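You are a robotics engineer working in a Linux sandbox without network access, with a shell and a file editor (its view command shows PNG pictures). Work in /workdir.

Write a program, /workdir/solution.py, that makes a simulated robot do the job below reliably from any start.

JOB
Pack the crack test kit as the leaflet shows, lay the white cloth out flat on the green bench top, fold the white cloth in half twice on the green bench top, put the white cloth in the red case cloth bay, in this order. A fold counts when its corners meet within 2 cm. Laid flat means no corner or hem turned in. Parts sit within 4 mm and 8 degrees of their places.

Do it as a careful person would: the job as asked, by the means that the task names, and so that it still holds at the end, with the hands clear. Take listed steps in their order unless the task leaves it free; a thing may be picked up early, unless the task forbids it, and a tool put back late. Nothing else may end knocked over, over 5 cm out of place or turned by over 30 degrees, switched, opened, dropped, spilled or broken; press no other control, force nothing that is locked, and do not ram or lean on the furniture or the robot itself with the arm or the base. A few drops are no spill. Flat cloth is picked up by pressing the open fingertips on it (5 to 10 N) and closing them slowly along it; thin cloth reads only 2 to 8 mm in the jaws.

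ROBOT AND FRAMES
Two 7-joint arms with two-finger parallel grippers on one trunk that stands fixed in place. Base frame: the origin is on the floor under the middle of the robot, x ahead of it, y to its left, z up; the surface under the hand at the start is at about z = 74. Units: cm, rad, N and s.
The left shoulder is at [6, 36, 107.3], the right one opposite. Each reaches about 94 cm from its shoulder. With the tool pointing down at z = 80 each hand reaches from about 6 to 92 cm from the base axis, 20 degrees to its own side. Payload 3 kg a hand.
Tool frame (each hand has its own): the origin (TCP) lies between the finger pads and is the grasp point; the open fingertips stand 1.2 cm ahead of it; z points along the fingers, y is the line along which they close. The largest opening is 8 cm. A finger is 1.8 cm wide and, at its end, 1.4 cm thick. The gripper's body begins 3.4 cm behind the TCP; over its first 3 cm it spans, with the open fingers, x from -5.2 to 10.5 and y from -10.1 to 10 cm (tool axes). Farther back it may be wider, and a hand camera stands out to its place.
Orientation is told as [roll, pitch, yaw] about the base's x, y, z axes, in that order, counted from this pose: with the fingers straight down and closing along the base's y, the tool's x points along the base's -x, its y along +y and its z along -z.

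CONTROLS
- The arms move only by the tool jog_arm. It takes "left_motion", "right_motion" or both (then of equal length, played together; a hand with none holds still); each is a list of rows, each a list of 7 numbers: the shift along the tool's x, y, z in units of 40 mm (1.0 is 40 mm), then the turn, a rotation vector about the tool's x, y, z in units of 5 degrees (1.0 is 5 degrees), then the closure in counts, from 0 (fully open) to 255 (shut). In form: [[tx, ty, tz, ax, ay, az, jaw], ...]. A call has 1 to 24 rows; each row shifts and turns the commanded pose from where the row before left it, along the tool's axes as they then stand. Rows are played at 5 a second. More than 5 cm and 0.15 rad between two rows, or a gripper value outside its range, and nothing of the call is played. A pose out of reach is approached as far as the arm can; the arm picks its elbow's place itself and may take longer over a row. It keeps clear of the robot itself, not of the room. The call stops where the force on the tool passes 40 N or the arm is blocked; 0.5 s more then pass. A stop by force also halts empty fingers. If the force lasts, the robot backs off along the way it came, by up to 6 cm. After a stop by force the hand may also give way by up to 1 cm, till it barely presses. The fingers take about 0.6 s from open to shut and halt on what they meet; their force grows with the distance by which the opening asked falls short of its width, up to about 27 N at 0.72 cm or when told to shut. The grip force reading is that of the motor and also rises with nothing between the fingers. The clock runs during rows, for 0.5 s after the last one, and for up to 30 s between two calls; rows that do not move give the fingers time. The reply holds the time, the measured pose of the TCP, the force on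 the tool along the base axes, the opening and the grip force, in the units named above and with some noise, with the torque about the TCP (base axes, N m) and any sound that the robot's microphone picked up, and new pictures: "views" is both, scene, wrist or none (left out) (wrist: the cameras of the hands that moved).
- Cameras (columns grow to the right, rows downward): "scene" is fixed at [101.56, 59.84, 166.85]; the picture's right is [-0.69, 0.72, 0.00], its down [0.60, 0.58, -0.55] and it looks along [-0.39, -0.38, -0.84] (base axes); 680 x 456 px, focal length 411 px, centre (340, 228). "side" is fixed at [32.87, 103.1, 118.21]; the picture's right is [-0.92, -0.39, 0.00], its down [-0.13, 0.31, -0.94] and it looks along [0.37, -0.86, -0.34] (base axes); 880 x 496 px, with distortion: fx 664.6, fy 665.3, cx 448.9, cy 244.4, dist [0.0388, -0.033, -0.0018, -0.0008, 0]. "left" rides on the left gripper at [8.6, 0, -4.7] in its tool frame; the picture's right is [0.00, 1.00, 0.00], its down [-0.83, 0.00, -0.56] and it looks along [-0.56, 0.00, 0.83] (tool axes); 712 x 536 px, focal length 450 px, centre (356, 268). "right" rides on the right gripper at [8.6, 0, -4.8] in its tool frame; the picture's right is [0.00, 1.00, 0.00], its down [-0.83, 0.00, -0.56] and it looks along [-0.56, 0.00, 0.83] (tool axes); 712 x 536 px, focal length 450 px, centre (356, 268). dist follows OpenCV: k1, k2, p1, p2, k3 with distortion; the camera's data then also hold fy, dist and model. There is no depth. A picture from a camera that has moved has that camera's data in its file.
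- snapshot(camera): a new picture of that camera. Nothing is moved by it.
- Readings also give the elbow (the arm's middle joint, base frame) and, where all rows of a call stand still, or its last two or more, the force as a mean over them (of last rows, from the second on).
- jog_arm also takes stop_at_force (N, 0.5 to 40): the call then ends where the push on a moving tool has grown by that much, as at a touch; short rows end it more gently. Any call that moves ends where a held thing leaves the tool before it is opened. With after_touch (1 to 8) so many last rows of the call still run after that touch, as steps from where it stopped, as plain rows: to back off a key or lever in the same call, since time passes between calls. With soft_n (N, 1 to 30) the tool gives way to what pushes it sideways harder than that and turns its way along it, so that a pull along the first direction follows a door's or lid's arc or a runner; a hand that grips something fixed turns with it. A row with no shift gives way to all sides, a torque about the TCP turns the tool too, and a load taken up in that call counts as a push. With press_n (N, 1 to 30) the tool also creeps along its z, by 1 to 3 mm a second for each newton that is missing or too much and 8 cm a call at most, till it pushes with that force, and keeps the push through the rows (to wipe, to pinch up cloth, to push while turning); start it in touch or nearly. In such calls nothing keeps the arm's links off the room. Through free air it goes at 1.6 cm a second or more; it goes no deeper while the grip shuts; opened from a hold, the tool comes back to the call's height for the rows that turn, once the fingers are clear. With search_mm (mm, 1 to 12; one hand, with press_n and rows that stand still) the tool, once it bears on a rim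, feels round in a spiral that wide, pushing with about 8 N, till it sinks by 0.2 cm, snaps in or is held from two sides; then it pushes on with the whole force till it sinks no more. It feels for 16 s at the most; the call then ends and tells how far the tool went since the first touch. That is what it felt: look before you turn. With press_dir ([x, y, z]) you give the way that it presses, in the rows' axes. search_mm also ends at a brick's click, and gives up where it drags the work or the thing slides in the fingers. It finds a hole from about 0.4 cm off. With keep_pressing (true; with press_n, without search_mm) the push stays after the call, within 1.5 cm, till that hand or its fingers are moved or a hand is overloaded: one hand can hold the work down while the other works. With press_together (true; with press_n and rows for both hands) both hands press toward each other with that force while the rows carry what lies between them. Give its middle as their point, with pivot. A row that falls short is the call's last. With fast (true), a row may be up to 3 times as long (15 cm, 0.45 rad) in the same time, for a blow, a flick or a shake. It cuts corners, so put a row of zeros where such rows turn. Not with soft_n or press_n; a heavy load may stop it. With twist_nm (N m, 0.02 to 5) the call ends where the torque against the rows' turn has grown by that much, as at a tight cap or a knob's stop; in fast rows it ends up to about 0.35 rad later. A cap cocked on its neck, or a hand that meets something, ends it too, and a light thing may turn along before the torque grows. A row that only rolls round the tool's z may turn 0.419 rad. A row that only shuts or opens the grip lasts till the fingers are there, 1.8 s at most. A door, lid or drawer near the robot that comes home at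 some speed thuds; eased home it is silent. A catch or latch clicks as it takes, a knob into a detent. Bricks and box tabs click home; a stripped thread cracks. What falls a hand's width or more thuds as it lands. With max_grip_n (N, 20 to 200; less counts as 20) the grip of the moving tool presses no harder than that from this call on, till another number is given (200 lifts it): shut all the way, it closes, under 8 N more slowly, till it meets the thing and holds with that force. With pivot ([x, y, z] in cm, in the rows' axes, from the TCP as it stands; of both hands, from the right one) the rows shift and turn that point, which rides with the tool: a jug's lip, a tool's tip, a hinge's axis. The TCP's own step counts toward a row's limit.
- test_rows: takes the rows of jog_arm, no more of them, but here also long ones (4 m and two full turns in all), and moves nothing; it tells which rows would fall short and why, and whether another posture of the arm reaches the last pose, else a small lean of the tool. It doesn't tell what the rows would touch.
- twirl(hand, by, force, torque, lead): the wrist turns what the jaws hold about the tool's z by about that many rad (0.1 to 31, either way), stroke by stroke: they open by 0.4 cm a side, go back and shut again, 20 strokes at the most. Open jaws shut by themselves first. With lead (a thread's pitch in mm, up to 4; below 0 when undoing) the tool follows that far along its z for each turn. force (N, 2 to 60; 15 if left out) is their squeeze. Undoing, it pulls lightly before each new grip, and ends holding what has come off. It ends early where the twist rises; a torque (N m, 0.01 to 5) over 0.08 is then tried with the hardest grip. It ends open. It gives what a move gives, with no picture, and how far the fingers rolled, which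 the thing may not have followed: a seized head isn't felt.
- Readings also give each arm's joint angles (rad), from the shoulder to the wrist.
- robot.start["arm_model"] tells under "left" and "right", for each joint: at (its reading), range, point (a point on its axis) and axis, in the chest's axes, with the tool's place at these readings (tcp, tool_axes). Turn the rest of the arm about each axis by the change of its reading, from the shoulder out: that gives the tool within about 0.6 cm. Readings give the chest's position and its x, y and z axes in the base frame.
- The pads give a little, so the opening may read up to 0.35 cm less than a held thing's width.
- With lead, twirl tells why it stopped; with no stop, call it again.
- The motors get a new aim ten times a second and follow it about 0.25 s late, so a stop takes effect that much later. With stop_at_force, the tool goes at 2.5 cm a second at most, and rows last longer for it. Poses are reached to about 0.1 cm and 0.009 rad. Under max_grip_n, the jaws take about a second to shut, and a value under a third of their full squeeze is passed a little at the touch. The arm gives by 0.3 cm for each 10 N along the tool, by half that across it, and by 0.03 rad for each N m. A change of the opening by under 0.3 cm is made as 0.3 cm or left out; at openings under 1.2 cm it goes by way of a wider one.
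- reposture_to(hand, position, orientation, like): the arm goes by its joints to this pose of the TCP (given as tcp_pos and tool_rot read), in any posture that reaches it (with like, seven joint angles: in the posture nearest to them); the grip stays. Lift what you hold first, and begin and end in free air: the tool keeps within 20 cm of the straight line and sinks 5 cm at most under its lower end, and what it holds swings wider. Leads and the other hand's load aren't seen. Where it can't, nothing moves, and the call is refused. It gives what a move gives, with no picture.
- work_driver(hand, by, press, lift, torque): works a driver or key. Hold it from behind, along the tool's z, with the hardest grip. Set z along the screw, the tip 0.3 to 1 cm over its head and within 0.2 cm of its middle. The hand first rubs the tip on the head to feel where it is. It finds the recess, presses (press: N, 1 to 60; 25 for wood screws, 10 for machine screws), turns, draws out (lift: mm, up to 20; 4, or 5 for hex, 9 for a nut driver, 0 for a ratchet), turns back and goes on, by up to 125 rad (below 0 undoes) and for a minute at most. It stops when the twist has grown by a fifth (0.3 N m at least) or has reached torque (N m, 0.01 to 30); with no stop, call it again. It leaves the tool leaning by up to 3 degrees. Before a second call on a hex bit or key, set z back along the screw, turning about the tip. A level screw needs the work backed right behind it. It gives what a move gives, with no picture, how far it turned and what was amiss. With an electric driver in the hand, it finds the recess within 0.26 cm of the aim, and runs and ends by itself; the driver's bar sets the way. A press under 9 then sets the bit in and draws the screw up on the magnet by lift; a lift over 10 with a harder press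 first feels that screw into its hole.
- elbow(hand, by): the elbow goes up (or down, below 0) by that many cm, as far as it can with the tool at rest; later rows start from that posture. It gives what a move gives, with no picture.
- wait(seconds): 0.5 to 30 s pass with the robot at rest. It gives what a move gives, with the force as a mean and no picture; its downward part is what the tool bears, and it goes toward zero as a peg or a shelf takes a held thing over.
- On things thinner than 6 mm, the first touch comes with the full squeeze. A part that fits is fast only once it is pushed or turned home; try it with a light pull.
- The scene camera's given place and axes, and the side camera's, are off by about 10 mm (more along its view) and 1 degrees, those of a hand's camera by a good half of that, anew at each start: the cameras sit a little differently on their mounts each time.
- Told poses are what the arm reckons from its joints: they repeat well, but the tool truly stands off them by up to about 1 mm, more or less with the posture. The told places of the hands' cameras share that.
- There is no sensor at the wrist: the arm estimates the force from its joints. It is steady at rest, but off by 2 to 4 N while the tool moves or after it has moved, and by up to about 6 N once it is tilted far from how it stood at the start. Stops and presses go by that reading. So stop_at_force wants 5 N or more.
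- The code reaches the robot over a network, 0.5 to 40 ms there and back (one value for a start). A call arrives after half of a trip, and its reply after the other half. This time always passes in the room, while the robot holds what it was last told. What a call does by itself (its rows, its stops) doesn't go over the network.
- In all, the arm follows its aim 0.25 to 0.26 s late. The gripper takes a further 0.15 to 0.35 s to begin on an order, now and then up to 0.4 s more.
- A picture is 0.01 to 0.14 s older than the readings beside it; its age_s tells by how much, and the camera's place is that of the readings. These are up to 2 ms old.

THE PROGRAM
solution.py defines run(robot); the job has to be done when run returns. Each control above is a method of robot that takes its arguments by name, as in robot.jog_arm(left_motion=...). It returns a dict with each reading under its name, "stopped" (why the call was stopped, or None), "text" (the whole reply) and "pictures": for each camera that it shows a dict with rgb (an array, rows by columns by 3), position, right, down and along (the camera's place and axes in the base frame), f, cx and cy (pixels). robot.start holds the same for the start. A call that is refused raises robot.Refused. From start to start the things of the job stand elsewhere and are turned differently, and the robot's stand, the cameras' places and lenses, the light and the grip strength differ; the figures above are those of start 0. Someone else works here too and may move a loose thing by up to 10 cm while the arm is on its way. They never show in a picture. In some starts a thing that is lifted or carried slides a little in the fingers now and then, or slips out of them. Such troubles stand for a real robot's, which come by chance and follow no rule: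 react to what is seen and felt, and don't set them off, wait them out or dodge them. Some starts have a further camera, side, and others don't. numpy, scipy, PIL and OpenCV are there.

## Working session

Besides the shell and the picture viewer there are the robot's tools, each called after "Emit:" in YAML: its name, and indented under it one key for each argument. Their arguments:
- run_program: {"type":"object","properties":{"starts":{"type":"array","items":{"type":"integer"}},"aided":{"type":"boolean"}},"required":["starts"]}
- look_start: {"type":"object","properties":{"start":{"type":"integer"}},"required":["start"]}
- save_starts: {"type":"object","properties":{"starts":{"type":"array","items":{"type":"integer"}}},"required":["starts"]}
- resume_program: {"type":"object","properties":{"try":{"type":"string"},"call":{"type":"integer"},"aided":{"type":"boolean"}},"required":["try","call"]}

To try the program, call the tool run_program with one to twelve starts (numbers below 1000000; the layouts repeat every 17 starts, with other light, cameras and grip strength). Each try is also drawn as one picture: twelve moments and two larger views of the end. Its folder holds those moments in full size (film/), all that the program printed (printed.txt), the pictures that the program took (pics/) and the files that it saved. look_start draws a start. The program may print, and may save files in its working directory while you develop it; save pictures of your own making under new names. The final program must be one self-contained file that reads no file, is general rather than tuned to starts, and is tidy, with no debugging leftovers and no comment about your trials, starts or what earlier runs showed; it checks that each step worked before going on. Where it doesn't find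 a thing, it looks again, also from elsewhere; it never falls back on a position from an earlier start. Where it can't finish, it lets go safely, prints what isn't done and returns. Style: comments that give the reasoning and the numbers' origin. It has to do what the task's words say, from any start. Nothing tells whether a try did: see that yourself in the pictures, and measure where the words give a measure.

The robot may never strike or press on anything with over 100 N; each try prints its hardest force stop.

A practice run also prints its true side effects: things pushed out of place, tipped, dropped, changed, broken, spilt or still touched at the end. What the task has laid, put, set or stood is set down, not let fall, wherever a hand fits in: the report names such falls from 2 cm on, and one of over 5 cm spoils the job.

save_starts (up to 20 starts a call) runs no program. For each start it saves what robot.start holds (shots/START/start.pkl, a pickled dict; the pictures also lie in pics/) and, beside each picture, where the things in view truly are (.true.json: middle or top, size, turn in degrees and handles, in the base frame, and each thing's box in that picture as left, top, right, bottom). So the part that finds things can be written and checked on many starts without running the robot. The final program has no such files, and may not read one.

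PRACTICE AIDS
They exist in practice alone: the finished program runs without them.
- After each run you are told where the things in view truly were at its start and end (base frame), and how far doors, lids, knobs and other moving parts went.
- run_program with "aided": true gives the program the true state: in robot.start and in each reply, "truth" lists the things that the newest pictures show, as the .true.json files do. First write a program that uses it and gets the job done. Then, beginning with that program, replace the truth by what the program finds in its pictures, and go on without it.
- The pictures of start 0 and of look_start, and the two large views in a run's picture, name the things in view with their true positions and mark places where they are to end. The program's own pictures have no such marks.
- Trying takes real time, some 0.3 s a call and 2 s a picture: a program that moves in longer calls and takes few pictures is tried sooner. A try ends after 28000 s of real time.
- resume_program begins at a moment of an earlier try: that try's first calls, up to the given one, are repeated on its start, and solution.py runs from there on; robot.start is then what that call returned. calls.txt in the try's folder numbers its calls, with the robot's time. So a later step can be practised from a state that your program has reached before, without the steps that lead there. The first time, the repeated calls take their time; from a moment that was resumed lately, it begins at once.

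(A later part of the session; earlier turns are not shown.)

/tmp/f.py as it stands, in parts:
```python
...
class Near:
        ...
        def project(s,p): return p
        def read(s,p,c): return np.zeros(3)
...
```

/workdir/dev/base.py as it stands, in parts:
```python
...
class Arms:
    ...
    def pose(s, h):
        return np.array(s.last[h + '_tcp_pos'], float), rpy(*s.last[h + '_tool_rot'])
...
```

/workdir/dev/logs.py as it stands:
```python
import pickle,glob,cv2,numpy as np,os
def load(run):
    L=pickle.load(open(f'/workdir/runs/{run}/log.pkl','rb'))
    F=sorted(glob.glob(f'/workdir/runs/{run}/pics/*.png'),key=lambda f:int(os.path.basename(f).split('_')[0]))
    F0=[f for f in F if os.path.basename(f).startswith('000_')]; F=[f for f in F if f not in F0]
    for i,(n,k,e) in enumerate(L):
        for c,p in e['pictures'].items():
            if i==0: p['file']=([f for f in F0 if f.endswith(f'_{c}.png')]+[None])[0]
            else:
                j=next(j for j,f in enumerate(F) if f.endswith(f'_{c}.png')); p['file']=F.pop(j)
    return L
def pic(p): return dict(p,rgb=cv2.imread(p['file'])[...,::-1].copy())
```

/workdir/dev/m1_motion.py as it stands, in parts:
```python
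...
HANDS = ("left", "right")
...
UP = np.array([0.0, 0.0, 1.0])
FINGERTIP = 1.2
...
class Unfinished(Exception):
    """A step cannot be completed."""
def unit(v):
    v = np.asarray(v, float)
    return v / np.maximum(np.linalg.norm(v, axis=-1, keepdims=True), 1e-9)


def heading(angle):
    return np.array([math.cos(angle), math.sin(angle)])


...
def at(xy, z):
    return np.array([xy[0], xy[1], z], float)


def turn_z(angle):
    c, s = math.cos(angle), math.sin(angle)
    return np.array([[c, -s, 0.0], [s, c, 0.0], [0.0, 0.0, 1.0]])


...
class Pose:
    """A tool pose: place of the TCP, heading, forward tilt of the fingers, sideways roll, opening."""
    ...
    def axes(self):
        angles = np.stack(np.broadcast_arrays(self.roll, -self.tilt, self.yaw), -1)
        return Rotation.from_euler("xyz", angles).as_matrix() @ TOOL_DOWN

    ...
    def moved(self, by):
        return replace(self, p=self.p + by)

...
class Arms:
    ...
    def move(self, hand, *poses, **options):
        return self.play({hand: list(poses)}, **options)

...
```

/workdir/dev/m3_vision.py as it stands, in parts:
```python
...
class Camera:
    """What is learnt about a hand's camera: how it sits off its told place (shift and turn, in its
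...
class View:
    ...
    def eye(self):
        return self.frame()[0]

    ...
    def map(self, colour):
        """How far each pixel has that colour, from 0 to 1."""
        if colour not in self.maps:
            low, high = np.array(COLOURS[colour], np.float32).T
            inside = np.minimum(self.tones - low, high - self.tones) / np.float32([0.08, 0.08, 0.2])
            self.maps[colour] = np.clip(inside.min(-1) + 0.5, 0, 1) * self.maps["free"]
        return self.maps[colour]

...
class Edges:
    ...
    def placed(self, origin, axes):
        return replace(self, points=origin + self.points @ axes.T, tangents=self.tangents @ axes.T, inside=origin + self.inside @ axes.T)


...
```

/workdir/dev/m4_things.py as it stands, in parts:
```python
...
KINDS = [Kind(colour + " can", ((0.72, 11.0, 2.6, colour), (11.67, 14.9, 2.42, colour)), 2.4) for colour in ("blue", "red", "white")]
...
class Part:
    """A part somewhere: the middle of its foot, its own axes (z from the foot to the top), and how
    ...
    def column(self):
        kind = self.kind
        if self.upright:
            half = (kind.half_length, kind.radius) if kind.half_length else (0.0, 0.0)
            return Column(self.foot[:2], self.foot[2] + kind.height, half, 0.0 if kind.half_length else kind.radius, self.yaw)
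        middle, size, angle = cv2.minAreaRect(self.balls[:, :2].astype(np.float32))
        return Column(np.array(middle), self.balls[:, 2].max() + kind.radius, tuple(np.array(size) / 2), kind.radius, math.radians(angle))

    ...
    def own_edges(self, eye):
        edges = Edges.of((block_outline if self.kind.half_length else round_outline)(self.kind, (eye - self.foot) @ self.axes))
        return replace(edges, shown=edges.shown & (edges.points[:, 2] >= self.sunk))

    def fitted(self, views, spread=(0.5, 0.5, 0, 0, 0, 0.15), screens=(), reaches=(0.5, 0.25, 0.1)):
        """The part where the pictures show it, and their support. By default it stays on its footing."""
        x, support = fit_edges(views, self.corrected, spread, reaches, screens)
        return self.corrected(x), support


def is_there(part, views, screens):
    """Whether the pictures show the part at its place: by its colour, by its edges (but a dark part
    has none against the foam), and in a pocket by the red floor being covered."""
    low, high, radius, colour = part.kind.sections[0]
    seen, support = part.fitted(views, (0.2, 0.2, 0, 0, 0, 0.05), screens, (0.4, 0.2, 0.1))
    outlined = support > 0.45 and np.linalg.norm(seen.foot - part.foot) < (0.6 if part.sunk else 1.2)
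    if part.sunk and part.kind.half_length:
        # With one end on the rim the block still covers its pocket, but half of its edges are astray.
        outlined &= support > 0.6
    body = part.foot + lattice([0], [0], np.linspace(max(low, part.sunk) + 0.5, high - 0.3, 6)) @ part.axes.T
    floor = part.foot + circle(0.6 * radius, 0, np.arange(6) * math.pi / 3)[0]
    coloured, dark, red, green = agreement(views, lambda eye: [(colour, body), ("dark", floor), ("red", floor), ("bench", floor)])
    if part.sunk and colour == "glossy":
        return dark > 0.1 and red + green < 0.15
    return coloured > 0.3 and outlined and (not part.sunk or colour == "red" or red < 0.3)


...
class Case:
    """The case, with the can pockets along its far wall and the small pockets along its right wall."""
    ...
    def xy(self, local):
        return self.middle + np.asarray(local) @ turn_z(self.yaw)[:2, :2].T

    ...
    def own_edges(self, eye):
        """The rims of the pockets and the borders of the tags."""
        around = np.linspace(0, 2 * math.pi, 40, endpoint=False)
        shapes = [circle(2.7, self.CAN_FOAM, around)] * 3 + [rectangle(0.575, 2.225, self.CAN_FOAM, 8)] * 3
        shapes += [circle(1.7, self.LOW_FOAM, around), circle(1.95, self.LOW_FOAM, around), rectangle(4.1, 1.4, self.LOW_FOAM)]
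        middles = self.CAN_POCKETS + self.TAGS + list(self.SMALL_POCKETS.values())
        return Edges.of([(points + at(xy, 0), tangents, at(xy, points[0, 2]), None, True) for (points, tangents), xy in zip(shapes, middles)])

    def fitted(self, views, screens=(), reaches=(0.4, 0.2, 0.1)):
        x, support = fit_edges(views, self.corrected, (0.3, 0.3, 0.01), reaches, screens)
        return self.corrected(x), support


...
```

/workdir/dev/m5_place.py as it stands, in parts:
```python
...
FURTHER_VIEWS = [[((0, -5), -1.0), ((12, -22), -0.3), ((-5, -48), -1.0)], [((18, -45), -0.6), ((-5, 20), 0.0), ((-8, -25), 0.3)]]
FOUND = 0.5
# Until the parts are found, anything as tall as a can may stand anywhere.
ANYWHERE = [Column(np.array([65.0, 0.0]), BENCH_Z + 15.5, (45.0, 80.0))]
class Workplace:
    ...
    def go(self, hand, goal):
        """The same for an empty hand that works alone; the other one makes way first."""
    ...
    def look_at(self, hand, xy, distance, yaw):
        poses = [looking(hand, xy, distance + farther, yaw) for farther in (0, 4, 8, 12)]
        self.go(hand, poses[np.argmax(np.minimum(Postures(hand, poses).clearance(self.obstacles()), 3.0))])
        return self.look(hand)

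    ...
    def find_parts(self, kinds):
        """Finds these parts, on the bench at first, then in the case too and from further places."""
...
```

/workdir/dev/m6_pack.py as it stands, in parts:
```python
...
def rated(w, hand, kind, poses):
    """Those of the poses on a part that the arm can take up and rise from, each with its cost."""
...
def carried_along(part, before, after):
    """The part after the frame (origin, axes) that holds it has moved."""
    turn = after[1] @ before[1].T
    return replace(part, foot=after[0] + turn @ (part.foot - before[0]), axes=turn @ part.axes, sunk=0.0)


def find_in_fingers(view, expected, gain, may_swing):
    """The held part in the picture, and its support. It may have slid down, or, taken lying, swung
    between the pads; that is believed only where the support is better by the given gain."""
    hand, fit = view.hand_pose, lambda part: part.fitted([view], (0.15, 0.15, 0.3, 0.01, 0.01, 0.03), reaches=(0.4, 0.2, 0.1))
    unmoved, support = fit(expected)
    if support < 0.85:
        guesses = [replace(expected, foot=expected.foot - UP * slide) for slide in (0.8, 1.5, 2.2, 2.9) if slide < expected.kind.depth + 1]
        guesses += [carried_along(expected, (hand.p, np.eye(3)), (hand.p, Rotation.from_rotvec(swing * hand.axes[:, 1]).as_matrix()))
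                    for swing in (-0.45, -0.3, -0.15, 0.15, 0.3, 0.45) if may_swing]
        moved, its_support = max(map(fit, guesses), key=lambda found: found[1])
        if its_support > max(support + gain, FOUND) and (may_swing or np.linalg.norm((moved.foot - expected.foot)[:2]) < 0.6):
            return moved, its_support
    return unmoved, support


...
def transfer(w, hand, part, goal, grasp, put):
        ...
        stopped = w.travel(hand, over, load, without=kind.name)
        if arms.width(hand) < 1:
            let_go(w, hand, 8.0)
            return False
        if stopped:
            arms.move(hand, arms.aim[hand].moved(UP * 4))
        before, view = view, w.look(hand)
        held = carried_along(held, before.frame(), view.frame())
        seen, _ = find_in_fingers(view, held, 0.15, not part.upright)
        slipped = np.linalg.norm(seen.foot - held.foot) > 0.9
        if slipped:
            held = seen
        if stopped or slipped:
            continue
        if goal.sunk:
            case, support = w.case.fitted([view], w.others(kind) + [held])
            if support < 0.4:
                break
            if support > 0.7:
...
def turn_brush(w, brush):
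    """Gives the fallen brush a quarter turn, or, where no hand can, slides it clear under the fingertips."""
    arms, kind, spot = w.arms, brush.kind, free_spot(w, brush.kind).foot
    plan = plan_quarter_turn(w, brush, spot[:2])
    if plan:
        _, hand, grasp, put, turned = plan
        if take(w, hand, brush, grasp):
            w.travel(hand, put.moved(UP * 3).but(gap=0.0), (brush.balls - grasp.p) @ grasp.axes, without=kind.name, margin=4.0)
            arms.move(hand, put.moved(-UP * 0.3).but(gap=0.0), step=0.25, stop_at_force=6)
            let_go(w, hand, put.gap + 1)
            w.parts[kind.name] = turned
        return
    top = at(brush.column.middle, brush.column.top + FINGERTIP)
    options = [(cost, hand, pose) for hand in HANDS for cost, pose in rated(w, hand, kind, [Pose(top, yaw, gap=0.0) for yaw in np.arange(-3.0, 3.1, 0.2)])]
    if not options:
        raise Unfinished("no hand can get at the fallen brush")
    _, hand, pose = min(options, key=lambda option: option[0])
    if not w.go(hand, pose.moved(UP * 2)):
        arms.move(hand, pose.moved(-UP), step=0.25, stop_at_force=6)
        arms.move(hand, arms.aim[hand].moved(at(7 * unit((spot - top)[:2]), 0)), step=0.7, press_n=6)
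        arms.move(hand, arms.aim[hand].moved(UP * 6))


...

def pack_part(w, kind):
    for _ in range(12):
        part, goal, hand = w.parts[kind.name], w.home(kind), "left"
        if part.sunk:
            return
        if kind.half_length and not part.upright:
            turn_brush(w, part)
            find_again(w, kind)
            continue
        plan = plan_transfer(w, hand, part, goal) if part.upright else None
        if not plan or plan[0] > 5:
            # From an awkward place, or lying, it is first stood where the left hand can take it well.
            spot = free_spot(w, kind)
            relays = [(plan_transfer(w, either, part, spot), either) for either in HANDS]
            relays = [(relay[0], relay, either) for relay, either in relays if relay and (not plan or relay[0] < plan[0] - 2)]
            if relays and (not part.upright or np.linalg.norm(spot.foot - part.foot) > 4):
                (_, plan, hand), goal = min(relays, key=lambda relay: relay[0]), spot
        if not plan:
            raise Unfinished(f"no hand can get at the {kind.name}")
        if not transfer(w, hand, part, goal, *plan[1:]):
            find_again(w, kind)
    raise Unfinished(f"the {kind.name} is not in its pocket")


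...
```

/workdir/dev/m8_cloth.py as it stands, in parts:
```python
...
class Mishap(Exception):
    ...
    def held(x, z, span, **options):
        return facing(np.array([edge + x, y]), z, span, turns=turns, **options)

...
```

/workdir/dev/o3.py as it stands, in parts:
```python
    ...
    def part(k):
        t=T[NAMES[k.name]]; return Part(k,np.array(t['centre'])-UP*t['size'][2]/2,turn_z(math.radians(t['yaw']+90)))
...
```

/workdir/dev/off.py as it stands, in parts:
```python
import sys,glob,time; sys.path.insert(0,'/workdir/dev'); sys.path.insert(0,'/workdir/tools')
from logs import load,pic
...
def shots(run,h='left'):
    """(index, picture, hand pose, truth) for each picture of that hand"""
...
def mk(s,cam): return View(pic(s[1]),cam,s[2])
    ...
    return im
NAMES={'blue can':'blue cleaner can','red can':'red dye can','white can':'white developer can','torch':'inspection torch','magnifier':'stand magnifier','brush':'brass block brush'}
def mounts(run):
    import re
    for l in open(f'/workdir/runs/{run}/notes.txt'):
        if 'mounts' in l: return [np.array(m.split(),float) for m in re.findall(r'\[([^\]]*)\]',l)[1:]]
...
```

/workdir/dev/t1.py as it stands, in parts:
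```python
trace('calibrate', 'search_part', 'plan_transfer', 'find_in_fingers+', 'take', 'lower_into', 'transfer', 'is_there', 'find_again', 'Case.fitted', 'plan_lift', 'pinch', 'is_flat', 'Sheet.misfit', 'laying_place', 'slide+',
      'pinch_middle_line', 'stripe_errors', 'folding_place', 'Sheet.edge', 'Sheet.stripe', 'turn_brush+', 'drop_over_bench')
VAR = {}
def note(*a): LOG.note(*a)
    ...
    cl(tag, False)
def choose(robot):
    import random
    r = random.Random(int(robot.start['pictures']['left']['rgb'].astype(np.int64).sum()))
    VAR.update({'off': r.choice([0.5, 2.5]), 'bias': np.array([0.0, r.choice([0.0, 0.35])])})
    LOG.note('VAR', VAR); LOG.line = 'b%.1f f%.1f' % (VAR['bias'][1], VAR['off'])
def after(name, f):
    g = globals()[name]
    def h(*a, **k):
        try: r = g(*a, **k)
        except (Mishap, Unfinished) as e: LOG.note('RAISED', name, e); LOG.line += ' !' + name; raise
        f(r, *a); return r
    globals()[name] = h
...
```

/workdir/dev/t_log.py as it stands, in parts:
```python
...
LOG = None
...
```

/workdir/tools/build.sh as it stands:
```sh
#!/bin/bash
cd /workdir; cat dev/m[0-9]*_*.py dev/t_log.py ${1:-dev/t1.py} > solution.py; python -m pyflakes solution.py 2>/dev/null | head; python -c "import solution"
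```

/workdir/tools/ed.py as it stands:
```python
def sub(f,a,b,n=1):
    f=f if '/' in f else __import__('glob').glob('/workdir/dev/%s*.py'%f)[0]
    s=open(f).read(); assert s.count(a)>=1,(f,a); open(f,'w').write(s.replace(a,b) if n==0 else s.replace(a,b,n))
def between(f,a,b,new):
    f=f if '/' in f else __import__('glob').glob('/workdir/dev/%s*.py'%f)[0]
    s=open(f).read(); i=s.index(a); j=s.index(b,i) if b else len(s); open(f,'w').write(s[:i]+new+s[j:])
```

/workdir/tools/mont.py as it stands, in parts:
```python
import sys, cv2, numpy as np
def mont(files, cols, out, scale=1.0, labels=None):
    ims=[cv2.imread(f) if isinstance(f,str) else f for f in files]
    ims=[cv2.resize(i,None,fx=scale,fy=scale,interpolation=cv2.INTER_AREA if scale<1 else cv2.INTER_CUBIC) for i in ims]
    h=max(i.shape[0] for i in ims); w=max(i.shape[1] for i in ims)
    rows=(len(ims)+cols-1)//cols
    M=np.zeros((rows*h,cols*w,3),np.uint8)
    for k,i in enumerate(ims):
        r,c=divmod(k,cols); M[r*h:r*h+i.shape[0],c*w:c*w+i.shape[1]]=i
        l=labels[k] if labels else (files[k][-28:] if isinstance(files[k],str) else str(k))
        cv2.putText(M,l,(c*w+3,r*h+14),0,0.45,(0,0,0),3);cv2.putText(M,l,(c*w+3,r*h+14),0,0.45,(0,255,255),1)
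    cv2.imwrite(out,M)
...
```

View /workdir/view/a.png

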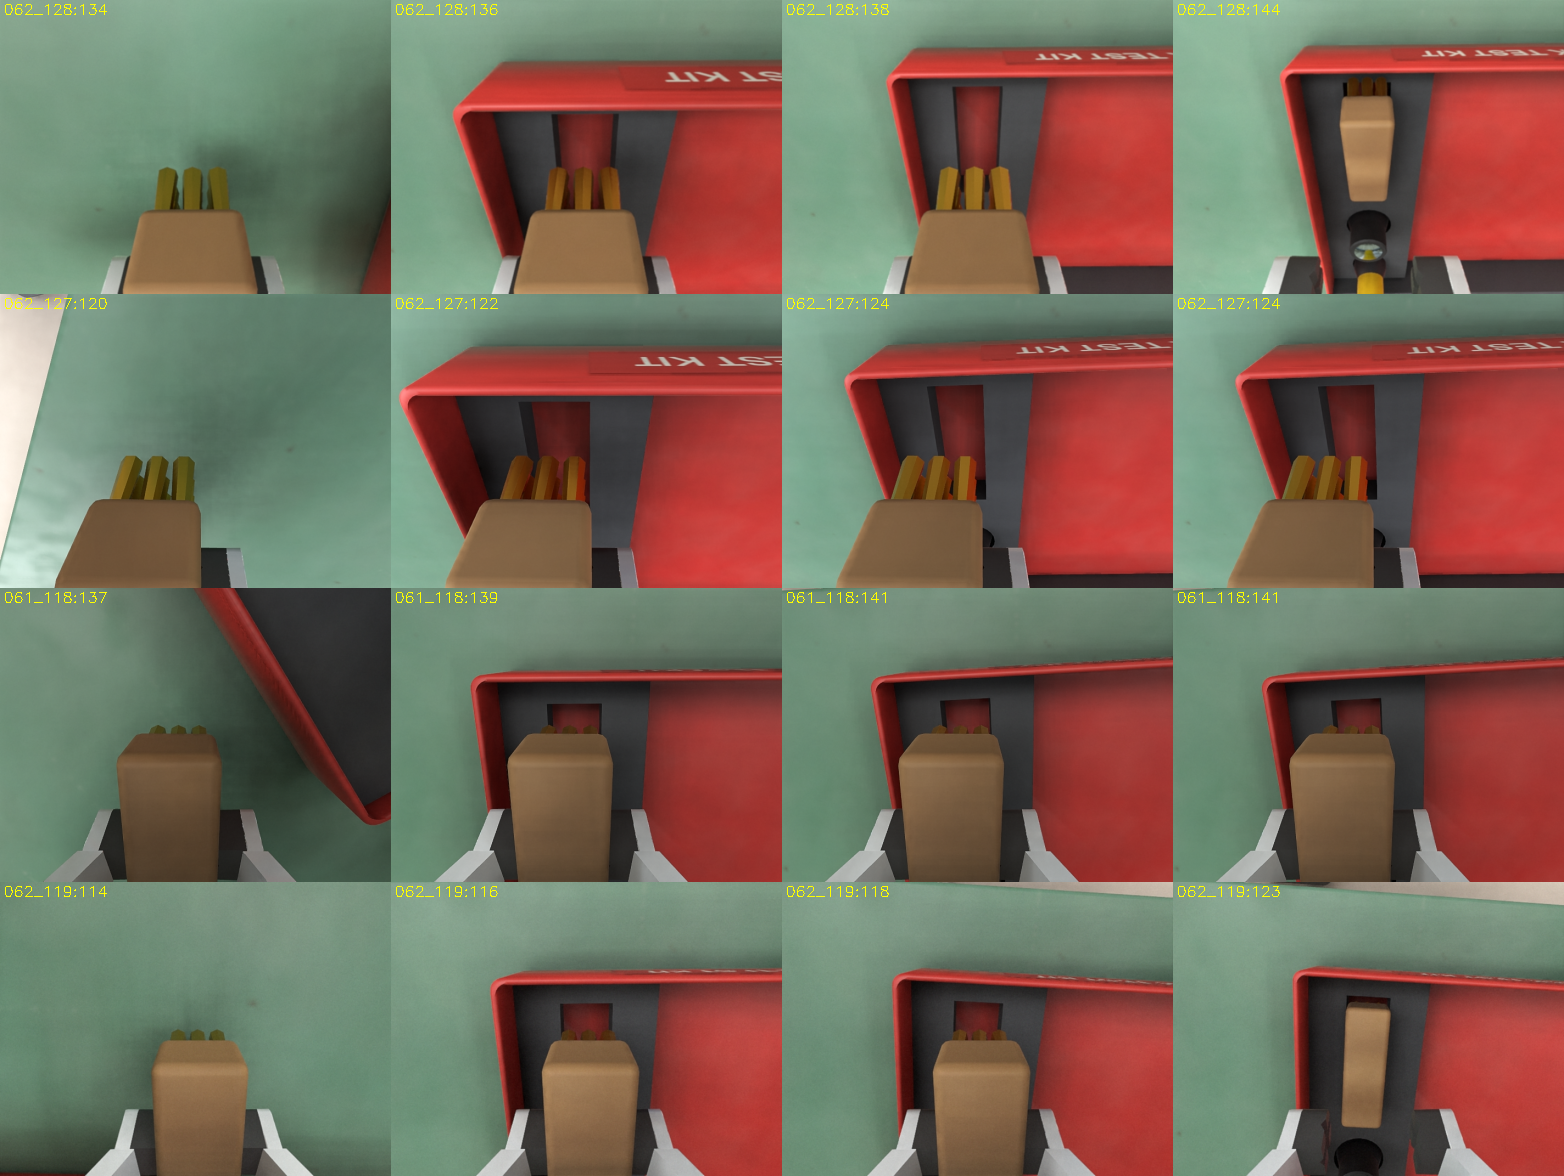

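```bash
cd /workdir && cat > /tmp/g1.py <<'EOF'
__name__='x'
exec(open('/workdir/dev/off.py').read())
import re,os
def keeps_its_pixels(part, before, view):
    near = np.zeros(view.sharp.shape[:2], np.uint8)
    hull = cv2.convexHull(np.clip(view.project(part.own_edges(view.eye).placed(*part.frame).points), -3000, 3000).astype(np.int32))
    cv2.fillConvexPoly(near, hull, 1); cv2.polylines(near, [hull], True, 1, 40)
    maps = np.array([each.map(part.kind.sections[0][3])[near > 0] for each in (before, view)])
    return maps.min(0).sum() / max(maps.max(0).sum(),1)
K={k.name:k for k in KINDS}
res={}
for d in sorted(glob.glob('/workdir/runs/06[12]_start*')+glob.glob('/workdir/runs/054_start*')):
    run=os.path.basename(d); S={s[0]:s for s in shots(run)}; cam=Camera()
    try: cam.mount=mounts(run)[0]
    except Exception: continue
    mk(list(S.values())[5],cam)
    prev=None
    for l in open(d+'/notes.txt'):
        m=re.match(r'\[(\d+) .*?find_in_fingers \(([a-z ]+)(\[.*?\])(?:y(\S+))?.* (0\.1[05]) ',l)
        if not m: continue
        i=int(m[1]); part=Part(K[m[2]],np.array(eval(m[3])),turn_z(float(m[4] or 0))); v=mk(S[i],cam)
        if m[5]=='0.15':
            t0,t1=prev[1][3].get(NAMES[m[2]]),S[i][3].get(NAMES[m[2]])
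            dz=(S[i][2].p[2]-t1['centre'][2])-(prev[1][2].p[2]-t0['centre'][2]) if t0 and t1 else np.nan
            res.setdefault(m[2],[]).append((round(keeps_its_pixels(part,prev[0],v),2),round(dz,1)))
        prev=v,S[i]
for k,v in res.items(): print(k,' '.join('%.2f'%a+('(%.1f)'%b if abs(b)>.3 else '') for a,b in sorted(v)))
EOF
python /tmp/g1.py; sed -n 66,90p runs/062_start128/notes.txt | cut -c1-200
```

```text
[134 210s] take  -> (brush[48.73, 10.03, 76.9]y2.93 -)
[136 213s] find_in_fingers (brush[49.65, 23.58, 79.52]y-3.14 0.15 False) -> (brush[50.07, 23.59, 75.62]y-3.14 up[0.26, -0.01, 0.97] 0.53)
[138 215s] find_in_fingers (brush[49.73, 23.62, 79.58]y-3.14 up[0.26, -0.01, 0.97] 0.15 False) -> (brush[49.69, 23.63, 79.6]y-3.13 up[0.26, -0.01, 0.97] 0.46)
[138 215s] Case.fitted  -> (case[60.52, 35.08] -0.000 1.00)
[141 221s] lower_into  -> True
[144 223s] is_there  -> False
[144 223s] transfer  -> False
[148 228s] is_there  -> True
[148 228s] find_again  -> None
[154 243s] Case.fitted  -> (case[60.5, 35.03] -0.001 1.00)
[154 243s] is_there  -> True
[154 243s] is_there  -> True
[154 243s] is_there  -> True
[154 243s] is_there  -> True
[154 243s] is_there  -> True
[154 243s] is_there  -> False
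[158 249s] is_there  -> True
[158 249s] find_again  -> None
[158 249s] mounts [ 0.22 -0.6   0.84 -0.01 -0.01  0.01] [-0.01  0.38 -0.79 -0.01 -0.    0.01]
[161 256s] CLOTH seen 0.54 [[50.7, -25.7, 74.2], [43.2, -41.7, 74.1], [75.2, -31.6, 74.1], [81.2, -11.2, 74.1]] 0.54 76.40
[161 256s] Sheet.misfit  -> (17.03 4.21 4.12)
[161 256s] is_flat  -> False
[161 256s] plan_lift  -> ([-8.0, 10.0] 0.00 {left:P[79.4, -13.5, 75.5] y-0.71 t0.00 r0.00 g3.0 right:P[72.5, -31.6, 75.5] y1.95 t0.00 r0.00 g3.0})
[168 272s] slide (right P[56.6, -19.5, 75.5] y-1.20 t0.00 r0.00 g7.0 [-8.0, 10.0] 0.00) -> None
[170 275s] CLOTH seen 0.55 [[42.4, -15.9, 74.2], [35.7, -32.0, 74.1], [67.7, -22.7, 74.1], [73.9, -2.5, 74.1]] 0.55 76.50Traceback (most recent call last):
  File "/tmp/g1.py", line 21, in <module>
    i=int(m[1]); part=Part(K[m[2]],np.array(eval(m[3])),turn_z(float(m[4] or 0))); v=mk(S[i],cam)
                                                                                        ~^^^
KeyError: 118
```

```bash
cd /workdir && sed -i 's/i=int(m\[1\]); part/i=max(j for j in S if j<=int(m[1])); part/' /tmp/g1.py && python /tmp/g1.py
```

```text
blue can 0.65(0.7) 0.78(0.5) 0.84 0.84(0.4) 0.93 0.95 0.95 0.96 0.97 0.97 0.97 0.97 0.97 0.97 0.97 0.98 0.98 0.98 0.98 0.98 0.98 0.98 0.98 0.98 0.98 0.98 0.98 0.98 0.98 0.98 0.98 0.98 0.98 0.98 0.99 0.99
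red can 0.61(0.6) 0.78 0.78(0.5) 0.80 0.86 0.88 0.88 0.88 0.88 0.88 0.88 0.89 0.89 0.89 0.89 0.89 0.89 0.89 0.90 0.90 0.90 0.90 0.91 0.91 0.91 0.91 0.91 0.92 0.92 0.93 0.93 0.93 0.93 0.94 0.96 0.96
white can 0.71(0.4) 0.76 0.78(0.6) 0.81 0.83 0.84 0.85(0.4) 0.86 0.86 0.87 0.88 0.88 0.88 0.88 0.88 0.88 0.89 0.89 0.89 0.89 0.89 0.89 0.90 0.90 0.90 0.91 0.91 0.91 0.91 0.91 0.93 0.93 0.94 0.94 0.94 0.95 0.96 0.97
torch 0.94 0.94 0.95 0.95 0.95 0.96 0.96 0.97 0.97 0.97 0.97 0.98 0.98 0.98 0.98 0.98 0.98 0.98 0.98 0.98 0.98 0.98 0.98 0.98 0.98 0.98 0.98 0.98 0.98 0.98 0.98 0.98 0.98 0.98 0.99 0.99
magnifier 0.27 0.28 0.33 0.39 0.39 0.39 0.45 0.45 0.46 0.47 0.49 0.50 0.53 0.54 0.54 0.54 0.55 0.56 0.58 0.59 0.60 0.63 0.64 0.64 0.64 0.66 0.67 0.67 0.68 0.69 0.71 0.71 0.72 0.75 0.80 1.00
brush 0.00 0.00 0.60 0.60 0.75 0.79 0.82 0.87 0.89 0.90 0.90 0.91 0.91 0.92 0.92 0.93 0.93 0.93 0.94 0.94 0.95 0.95 0.95 0.95 0.95 0.96 0.96 0.96 0.96 0.96 0.97 0.97 0.97 0.97 0.97 0.97 0.97 0.98 0.98 0.99
```

```bash
cd /workdir && cat > /tmp/g2.py <<'EOF'
__name__='x'
exec(open('/workdir/dev/off.py').read())
import re,os
K={k.name:k for k in KINDS}
for d in sorted(glob.glob('/workdir/runs/06[12]_start*')):
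    run=os.path.basename(d); S={s[0]:s for s in shots(run)}; cam=Camera()
    try: cam.mount=mounts(run)[0]
    except Exception: continue
    mk(list(S.values())[5],cam)
    N=open(d+'/notes.txt').read().split('\n')
    end=[int(l[1:].split()[0]) for l in N if 'mounts' in l][0]
    cs=[re.search(r'case(\[.*?\]) (\S+)',l) for l in N if 'Case.fitted' in l][-1]; case=Case(np.array(eval(cs[1])),float(cs[2]))
    home=Part(K['brush'],at(case.xy(Case.SMALL_POCKETS['brush']),Case.FLOOR),turn_z(case.yaw),2.0)
    oth=[Part(K[n],at(case.xy(Case.SMALL_POCKETS[n]),Case.FLOOR),np.eye(3),2.0) for n in ('torch','magnifier')]
    I=[i for i in S if i<=end]
    groups=[I[-3:-2],I[-2:]] if run!='062_start128' else [[144],[146,148],I[-4:-2],I[-2:]]
    o=run[-3:]
    for g in groups:
        V=[mk(S[i],cam) for i in g]; t=S[g[-1]][3].get('brass block brush',{})
        _,s0=home.fitted(V,(0.2,0.2,0,0,0,0.05),oth,(0.4,0.2,0.1))
        raised=[carried_along(home,(home.foot+sg*3.9*home.axes[:,0],np.eye(3)),(home.foot+sg*3.9*home.axes[:,0],Rotation.from_rotvec(sg*0.28*home.axes[:,1]).as_matrix())) for sg in (-1,1)]
        s1=max(replace(r,sunk=0).fitted(V,(0.3,0.3,0.2,0.05,0.05,0.05),oth,(0.6,0.4,0.2,0.1))[1] for r in raised)
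        p,s=home.fitted(V,(0.3,0.3,0.5,0.1,0.1,0.05),oth,(0.8,0.4,0.2,0.1))
        o+=' | z%.1f t%d: s0 %.2f raised %.2f free %.2f dz %.2f tilt %.2f'%(t.get('centre',[0,0,0])[2],t.get('tilt',-1),s0,s1,s,p.foot[2]-74.4,math.acos(p.axes[2,2]))
    print(o)
EOF
python /tmp/g2.py
```

```text
102 | z76.4 t0: s0 0.90 raised 0.62 free 0.95 dz 0.05 tilt 0.05 | z76.4 t0: s0 1.00 raised 0.97 free 1.00 dz -0.09 tilt 0.02
103 | z76.4 t0: s0 0.89 raised 0.95 free 0.93 dz 0.18 tilt 0.08 | z76.4 t0: s0 0.93 raised 0.91 free 0.93 dz 0.27 tilt 0.04
104 | z76.4 t0: s0 1.00 raised 0.68 free 1.00 dz 0.05 tilt 0.03 | z76.4 t0: s0 0.83 raised 0.89 free 0.85 dz -0.11 tilt 0.04
105 | z76.4 t0: s0 0.98 raised 0.79 free 1.00 dz 0.08 tilt 0.02 | z76.4 t0: s0 0.93 raised 0.91 free 0.96 dz -0.64 tilt 0.02
107 | z76.4 t0: s0 0.94 raised 0.71 free 0.95 dz 0.04 tilt 0.04 | z76.4 t0: s0 0.97 raised 0.92 free 0.98 dz -0.09 tilt 0.02
110 | z76.4 t0: s0 0.99 raised 0.82 free 0.99 dz 0.11 tilt 0.03 | z76.4 t0: s0 0.84 raised 0.81 free 0.82 dz -0.12 tilt 0.03
112 | z76.4 t0: s0 0.96 raised 0.82 free 0.99 dz -0.01 tilt 0.03 | z76.4 t0: s0 0.97 raised 0.97 free 0.97 dz -0.19 tilt 0.03
113 | z76.4 t0: s0 0.94 raised 0.71 free 0.95 dz 0.05 tilt 0.03 | z76.4 t0: s0 0.92 raised 0.91 free 0.94 dz 0.07 tilt 0.12
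115 | z76.5 t2: s0 0.93 raised 0.70 free 0.98 dz 0.11 tilt 0.05 | z76.5 t2: s0 0.74 raised 0.73 free 0.75 dz 0.10 tilt 0.02
116 | z76.4 t0: s0 1.00 raised 0.86 free 1.00 dz 0.07 tilt 0.06 | z76.4 t0: s0 0.97 raised 0.95 free 0.97 dz -0.20 tilt 0.02
117 | z76.4 t0: s0 0.98 raised 0.74 free 1.00 dz 0.02 tilt 0.04 | z76.4 t0: s0 0.99 raised 0.96 free 0.99 dz -0.09 tilt 0.03
118 | z76.6 t0: s0 0.96 raised 0.84 free 0.97 dz 0.23 tilt 0.04 | z76.6 t0: s0 0.90 raised 0.76 free 0.96 dz -0.74 tilt 0.04
119 | z76.5 t2: s0 1.00 raised 0.92 free 1.00 dz 0.15 tilt 0.03 | z76.5 t2: s0 0.97 raised 0.96 free 0.98 dz -0.16 tilt 0.02
120 | z76.4 t0: s0 0.99 raised 0.60 free 1.00 dz 0.01 tilt 0.03 | z76.4 t0: s0 0.87 raised 0.88 free 0.90 dz -0.68 tilt 0.05
121 | z76.4 t0: s0 0.99 raised 0.62 free 1.00 dz 0.05 tilt 0.03 | z76.4 t0: s0 0.99 raised 0.95 free 0.97 dz -0.15 tilt 0.02
122 | z76.4 t0: s0 0.89 raised 0.60 free 1.00 dz -0.05 tilt 0.03 | z76.4 t0: s0 0.99 raised 0.98 free 0.97 dz -0.04 tilt 0.03
123 | z76.4 t0: s0 0.95 raised 0.82 free 0.96 dz 0.12 tilt 0.03 | z76.4 t0: s0 0.88 raised 0.88 free 0.91 dz -0.62 tilt 0.13
124 | z76.4 t0: s0 0.98 raised 0.74 free 1.00 dz 0.05 tilt 0.03 | z76.4 t0: s0 0.93 raised 0.92 free 0.94 dz -0.21 tilt 0.04
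125 | z76.5 t2: s0 0.94 raised 0.52 free 0.99 dz 0.16 tilt 0.05 | z76.5 t2: s0 0.68 raised 0.72 free 0.72 dz 0.45 tilt 0.04
126 | z76.5 t2: s0 0.95 raised 0.76 free 0.99 dz 0.11 tilt 0.04 | z76.5 t2: s0 0.98 raised 0.90 free 0.97 dz 0.12 tilt 0.02
127 | z76.5 t2: s0 0.86 raised 0.82 free 1.00 dz 0.06 tilt 0.05 | z76.5 t2: s0 0.93 raised 0.80 free 0.96 dz -0.35 tilt 0.03
128 | z77.4 t17: s0 0.47 raised 0.84 free 0.98 dz 1.08 tilt 0.29 | z77.4 t17: s0 0.57 raised 0.95 free 0.98 dz 1.22 tilt 0.05 | z77.4 t17: s0 0.53 raised 0.69 free 0.63 dz 2.70 tilt 0.18 | z77.4 t17: s0 0.63 raised 0.99 free 1.00 dz 1.30 tilt 0.30
129 | z76.4 t0: s0 0.99 raised 0.90 free 0.99 dz 0.03 tilt 0.03 | z76.4 t0: s0 0.81 raised 0.85 free 0.84 dz 0.93 tilt 0.13
130 | z76.5 t2: s0 0.95 raised 0.88 free 0.99 dz 0.13 tilt 0.04 | z76.5 t2: s0 0.96 raised 0.89 free 0.96 dz 0.13 tilt 0.03
```

```bash
cd /workdir && cat > /tmp/e2.py <<'EOF'
import sys; sys.path.insert(0,'/workdir/tools')
from ed import *
sub('m4','''def is_there(part, views, screens):''','''def is_perched(brush, views, screens):
    """With one end on its pocket's rim the brush fits the pictures far better once its height and lean are left free."""
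    seated, free = (brush.fitted(views, spread, screens, reaches)[1] for spread, reaches in (
        ((0.2, 0.2, 0, 0, 0, 0.05), (0.4, 0.2, 0.1)), ((0.3, 0.3, 0.5, 0.1, 0.1, 0.05), (0.8, 0.4, 0.2, 0.1))))
    return free > max(0.7, seated + 0.25)


def is_there(part, views, screens):''')
sub('m4','''        # With one end on the rim the block still covers its pocket, but half of its edges are astray.
        outlined &= support > 0.6
''','''        outlined &= support > 0.6 and not is_perched(part, views, screens)
''')
sub('m6','''        if its_support > max(support + gain, FOUND) and''','''        if its_support > max(support + gain, FOUND if may_swing else SURE) and''')
sub('m6','''        seen, _ = find_in_fingers(view, held, 0.15, not part.upright)
        slipped = np.linalg.norm(seen.foot - held.foot) > 0.9
''','''        seen, support = find_in_fingers(view, held, 0.15, not part.upright)
        slipped = np.linalg.norm(seen.foot - held.foot) > 0.9 and support > (SURE if part.upright else FOUND)
''')
sub('m5','FOUND = 0.5\n','# The shares of a thing\'s edges that must show for it to count as found, and for a doubtful fit to be believed.\nFOUND, SURE = 0.5, 0.75\n')
between('m6','''    top = at(brush.column.middle''','''def pack_part(w, kind):''','''    rub_brush(w, brush, [7 * unit(spot[:2] - brush.column.middle)])


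def rub_brush(w, brush, shifts):
    """Sets the shut fingers on the brush and takes them through these level shifts."""
    top = at(brush.column.middle, brush.column.top + FINGERTIP)
    poses = [Pose(top, yaw, gap=0.0) for yaw in np.arange(-3.0, 3.1, 0.2)]
    options = [(cost, hand, pose) for hand in HANDS for cost, pose in rated(w, hand, brush.kind, poses)]
    if not options:
        raise Unfinished("no hand can get at the brush")
    arms, (_, hand, pose) = w.arms, min(options, key=lambda option: option[0])
    if not w.go(hand, pose.moved(UP * 3)):
        arms.move(hand, pose.moved(-UP), step=0.25, stop_at_force=6)
        arms.move(hand, *(arms.aim[hand].moved(at(shift, 0)) for shift in shifts), step=0.4, press_n=6)
        arms.move(hand, arms.aim[hand].moved(UP * 6))


def find_again(w, kind):
    """After a mishap a part may be near where it was last, in its pocket, or anywhere else."""
    def look(part):
        return [w.look_at("left", part.foot[:2], 36, yaw) for yaw in (-0.3, -1.5)]

    last, home, others = w.parts[kind.name], w.home(kind), w.others(kind)
    for part in [last, home] if last.upright and not last.sunk else [home]:
        views = look(part)
        if not part.sunk:
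            part = part.fitted(views, screens=others, reaches=(1.0, 0.5, 0.25, 0.1))[0]
        elif kind.half_length and is_perched(part, views, others):
            # It drops in when it is rubbed to and fro along its pocket.
            rub_brush(w, part, np.outer([1.0, -1.0, 0.0], heading(part.yaw)))
            views = look(part)
        if is_there(part, views, others):
            w.parts[kind.name] = part
            return
    w.find_parts([part.kind for part in w.parts.values() if not part.sunk or part.kind == kind])


''')
sub('m6','''            w.parts[kind.name] = turned
        return
''','''            w.parts[kind.name] = turned
        return
''')
EOF
cat tools/ed.py; python /tmp/e2.py; grep -n "def turn_brush" -A 22 dev/m6_pack.py; grep -n "def pack_part" -B3 -A3 dev/m6_pack.py
python - <<'EOF'
import re
s=open('/workdir/dev/t1.py').read()
a=s.index('def choose'); b=s.index('def after')
s=s[:a]+'''def choose(robot):
    import random, os, re
    m = re.search(r'start(\\d+)', os.getcwd())
    n = int(m[1]) if m else int(robot.start['pictures']['left']['rgb'].astype(np.int64).sum())
    VAR.update({'flip': n % 2, 'lean': 1 - n % 2, 'bay': [(4.2, 3.4, 10), (5.4, 4.6, 10), (5.4, 4.6, 16), (5.4, 4.6, 16)]})
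    LOG.note('VAR', VAR, os.getcwd()); LOG.line = 'flip%d' % VAR['flip']
'''+s[b:]
s=s.replace("'turn_brush+',","'turn_brush+', 'rub_brush', 'is_perched',")
open('/workdir/dev/t1.py','w').write(s)
EOF
bash tools/build.sh
```

```text
def sub(f,a,b,n=1):
    f=f if '/' in f else __import__('glob').glob('/workdir/dev/%s*.py'%f)[0]
    s=open(f).read(); assert s.count(a)>=1,(f,a); open(f,'w').write(s.replace(a,b) if n==0 else s.replace(a,b,n))
def between(f,a,b,new):
    f=f if '/' in f else __import__('glob').glob('/workdir/dev/%s*.py'%f)[0]
    s=open(f).read(); i=s.index(a); j=s.index(b,i) if b else len(s); open(f,'w').write(s[:i]+new+s[j:])
240:def turn_brush(w, brush):
241-    """Gives the fallen brush a quarter turn, or, where no hand can, slides it clear under the fingertips."""
242-    arms, kind, spot = w.arms, brush.kind, free_spot(w, brush.kind).foot
243-    plan = plan_quarter_turn(w, brush, spot[:2])
244-    if plan:
245-        _, hand, grasp, put, turned = plan
246-        if take(w, hand, brush, grasp):
247-            w.travel(hand, put.moved(UP * 3).but(gap=0.0), (brush.balls - grasp.p) @ grasp.axes, without=kind.name, margin=4.0)
248-            arms.move(hand, put.moved(-UP * 0.3).but(gap=0.0), step=0.25, stop_at_force=6)
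249-            let_go(w, hand, put.gap + 1)
250-            w.parts[kind.name] = turned
251-        return
252-    rub_brush(w, brush, [7 * unit(spot[:2] - brush.column.middle)])
253-
254-
255-def rub_brush(w, brush, shifts):
256-    """Sets the shut fingers on the brush and takes them through these level shifts."""
257-    top = at(brush.column.middle, brush.column.top + FINGERTIP)
258-    poses = [Pose(top, yaw, gap=0.0) for yaw in np.arange(-3.0, 3.1, 0.2)]
259-    options = [(cost, hand, pose) for hand in HANDS for cost, pose in rated(w, hand, brush.kind, poses)]
260-    if not options:
261-        raise Unfinished("no hand can get at the brush")
262-    arms, (_, hand, pose) = w.arms, min(options, key=lambda option: option[0])
286-    w.find_parts([part.kind for part in w.parts.values() if not part.sunk or part.kind == kind])
287-
288-
289:def pack_part(w, kind):
290-    for _ in range(12):
291-        part, goal, hand = w.parts[kind.name], w.home(kind), "left"
292-        if part.sunk:
```

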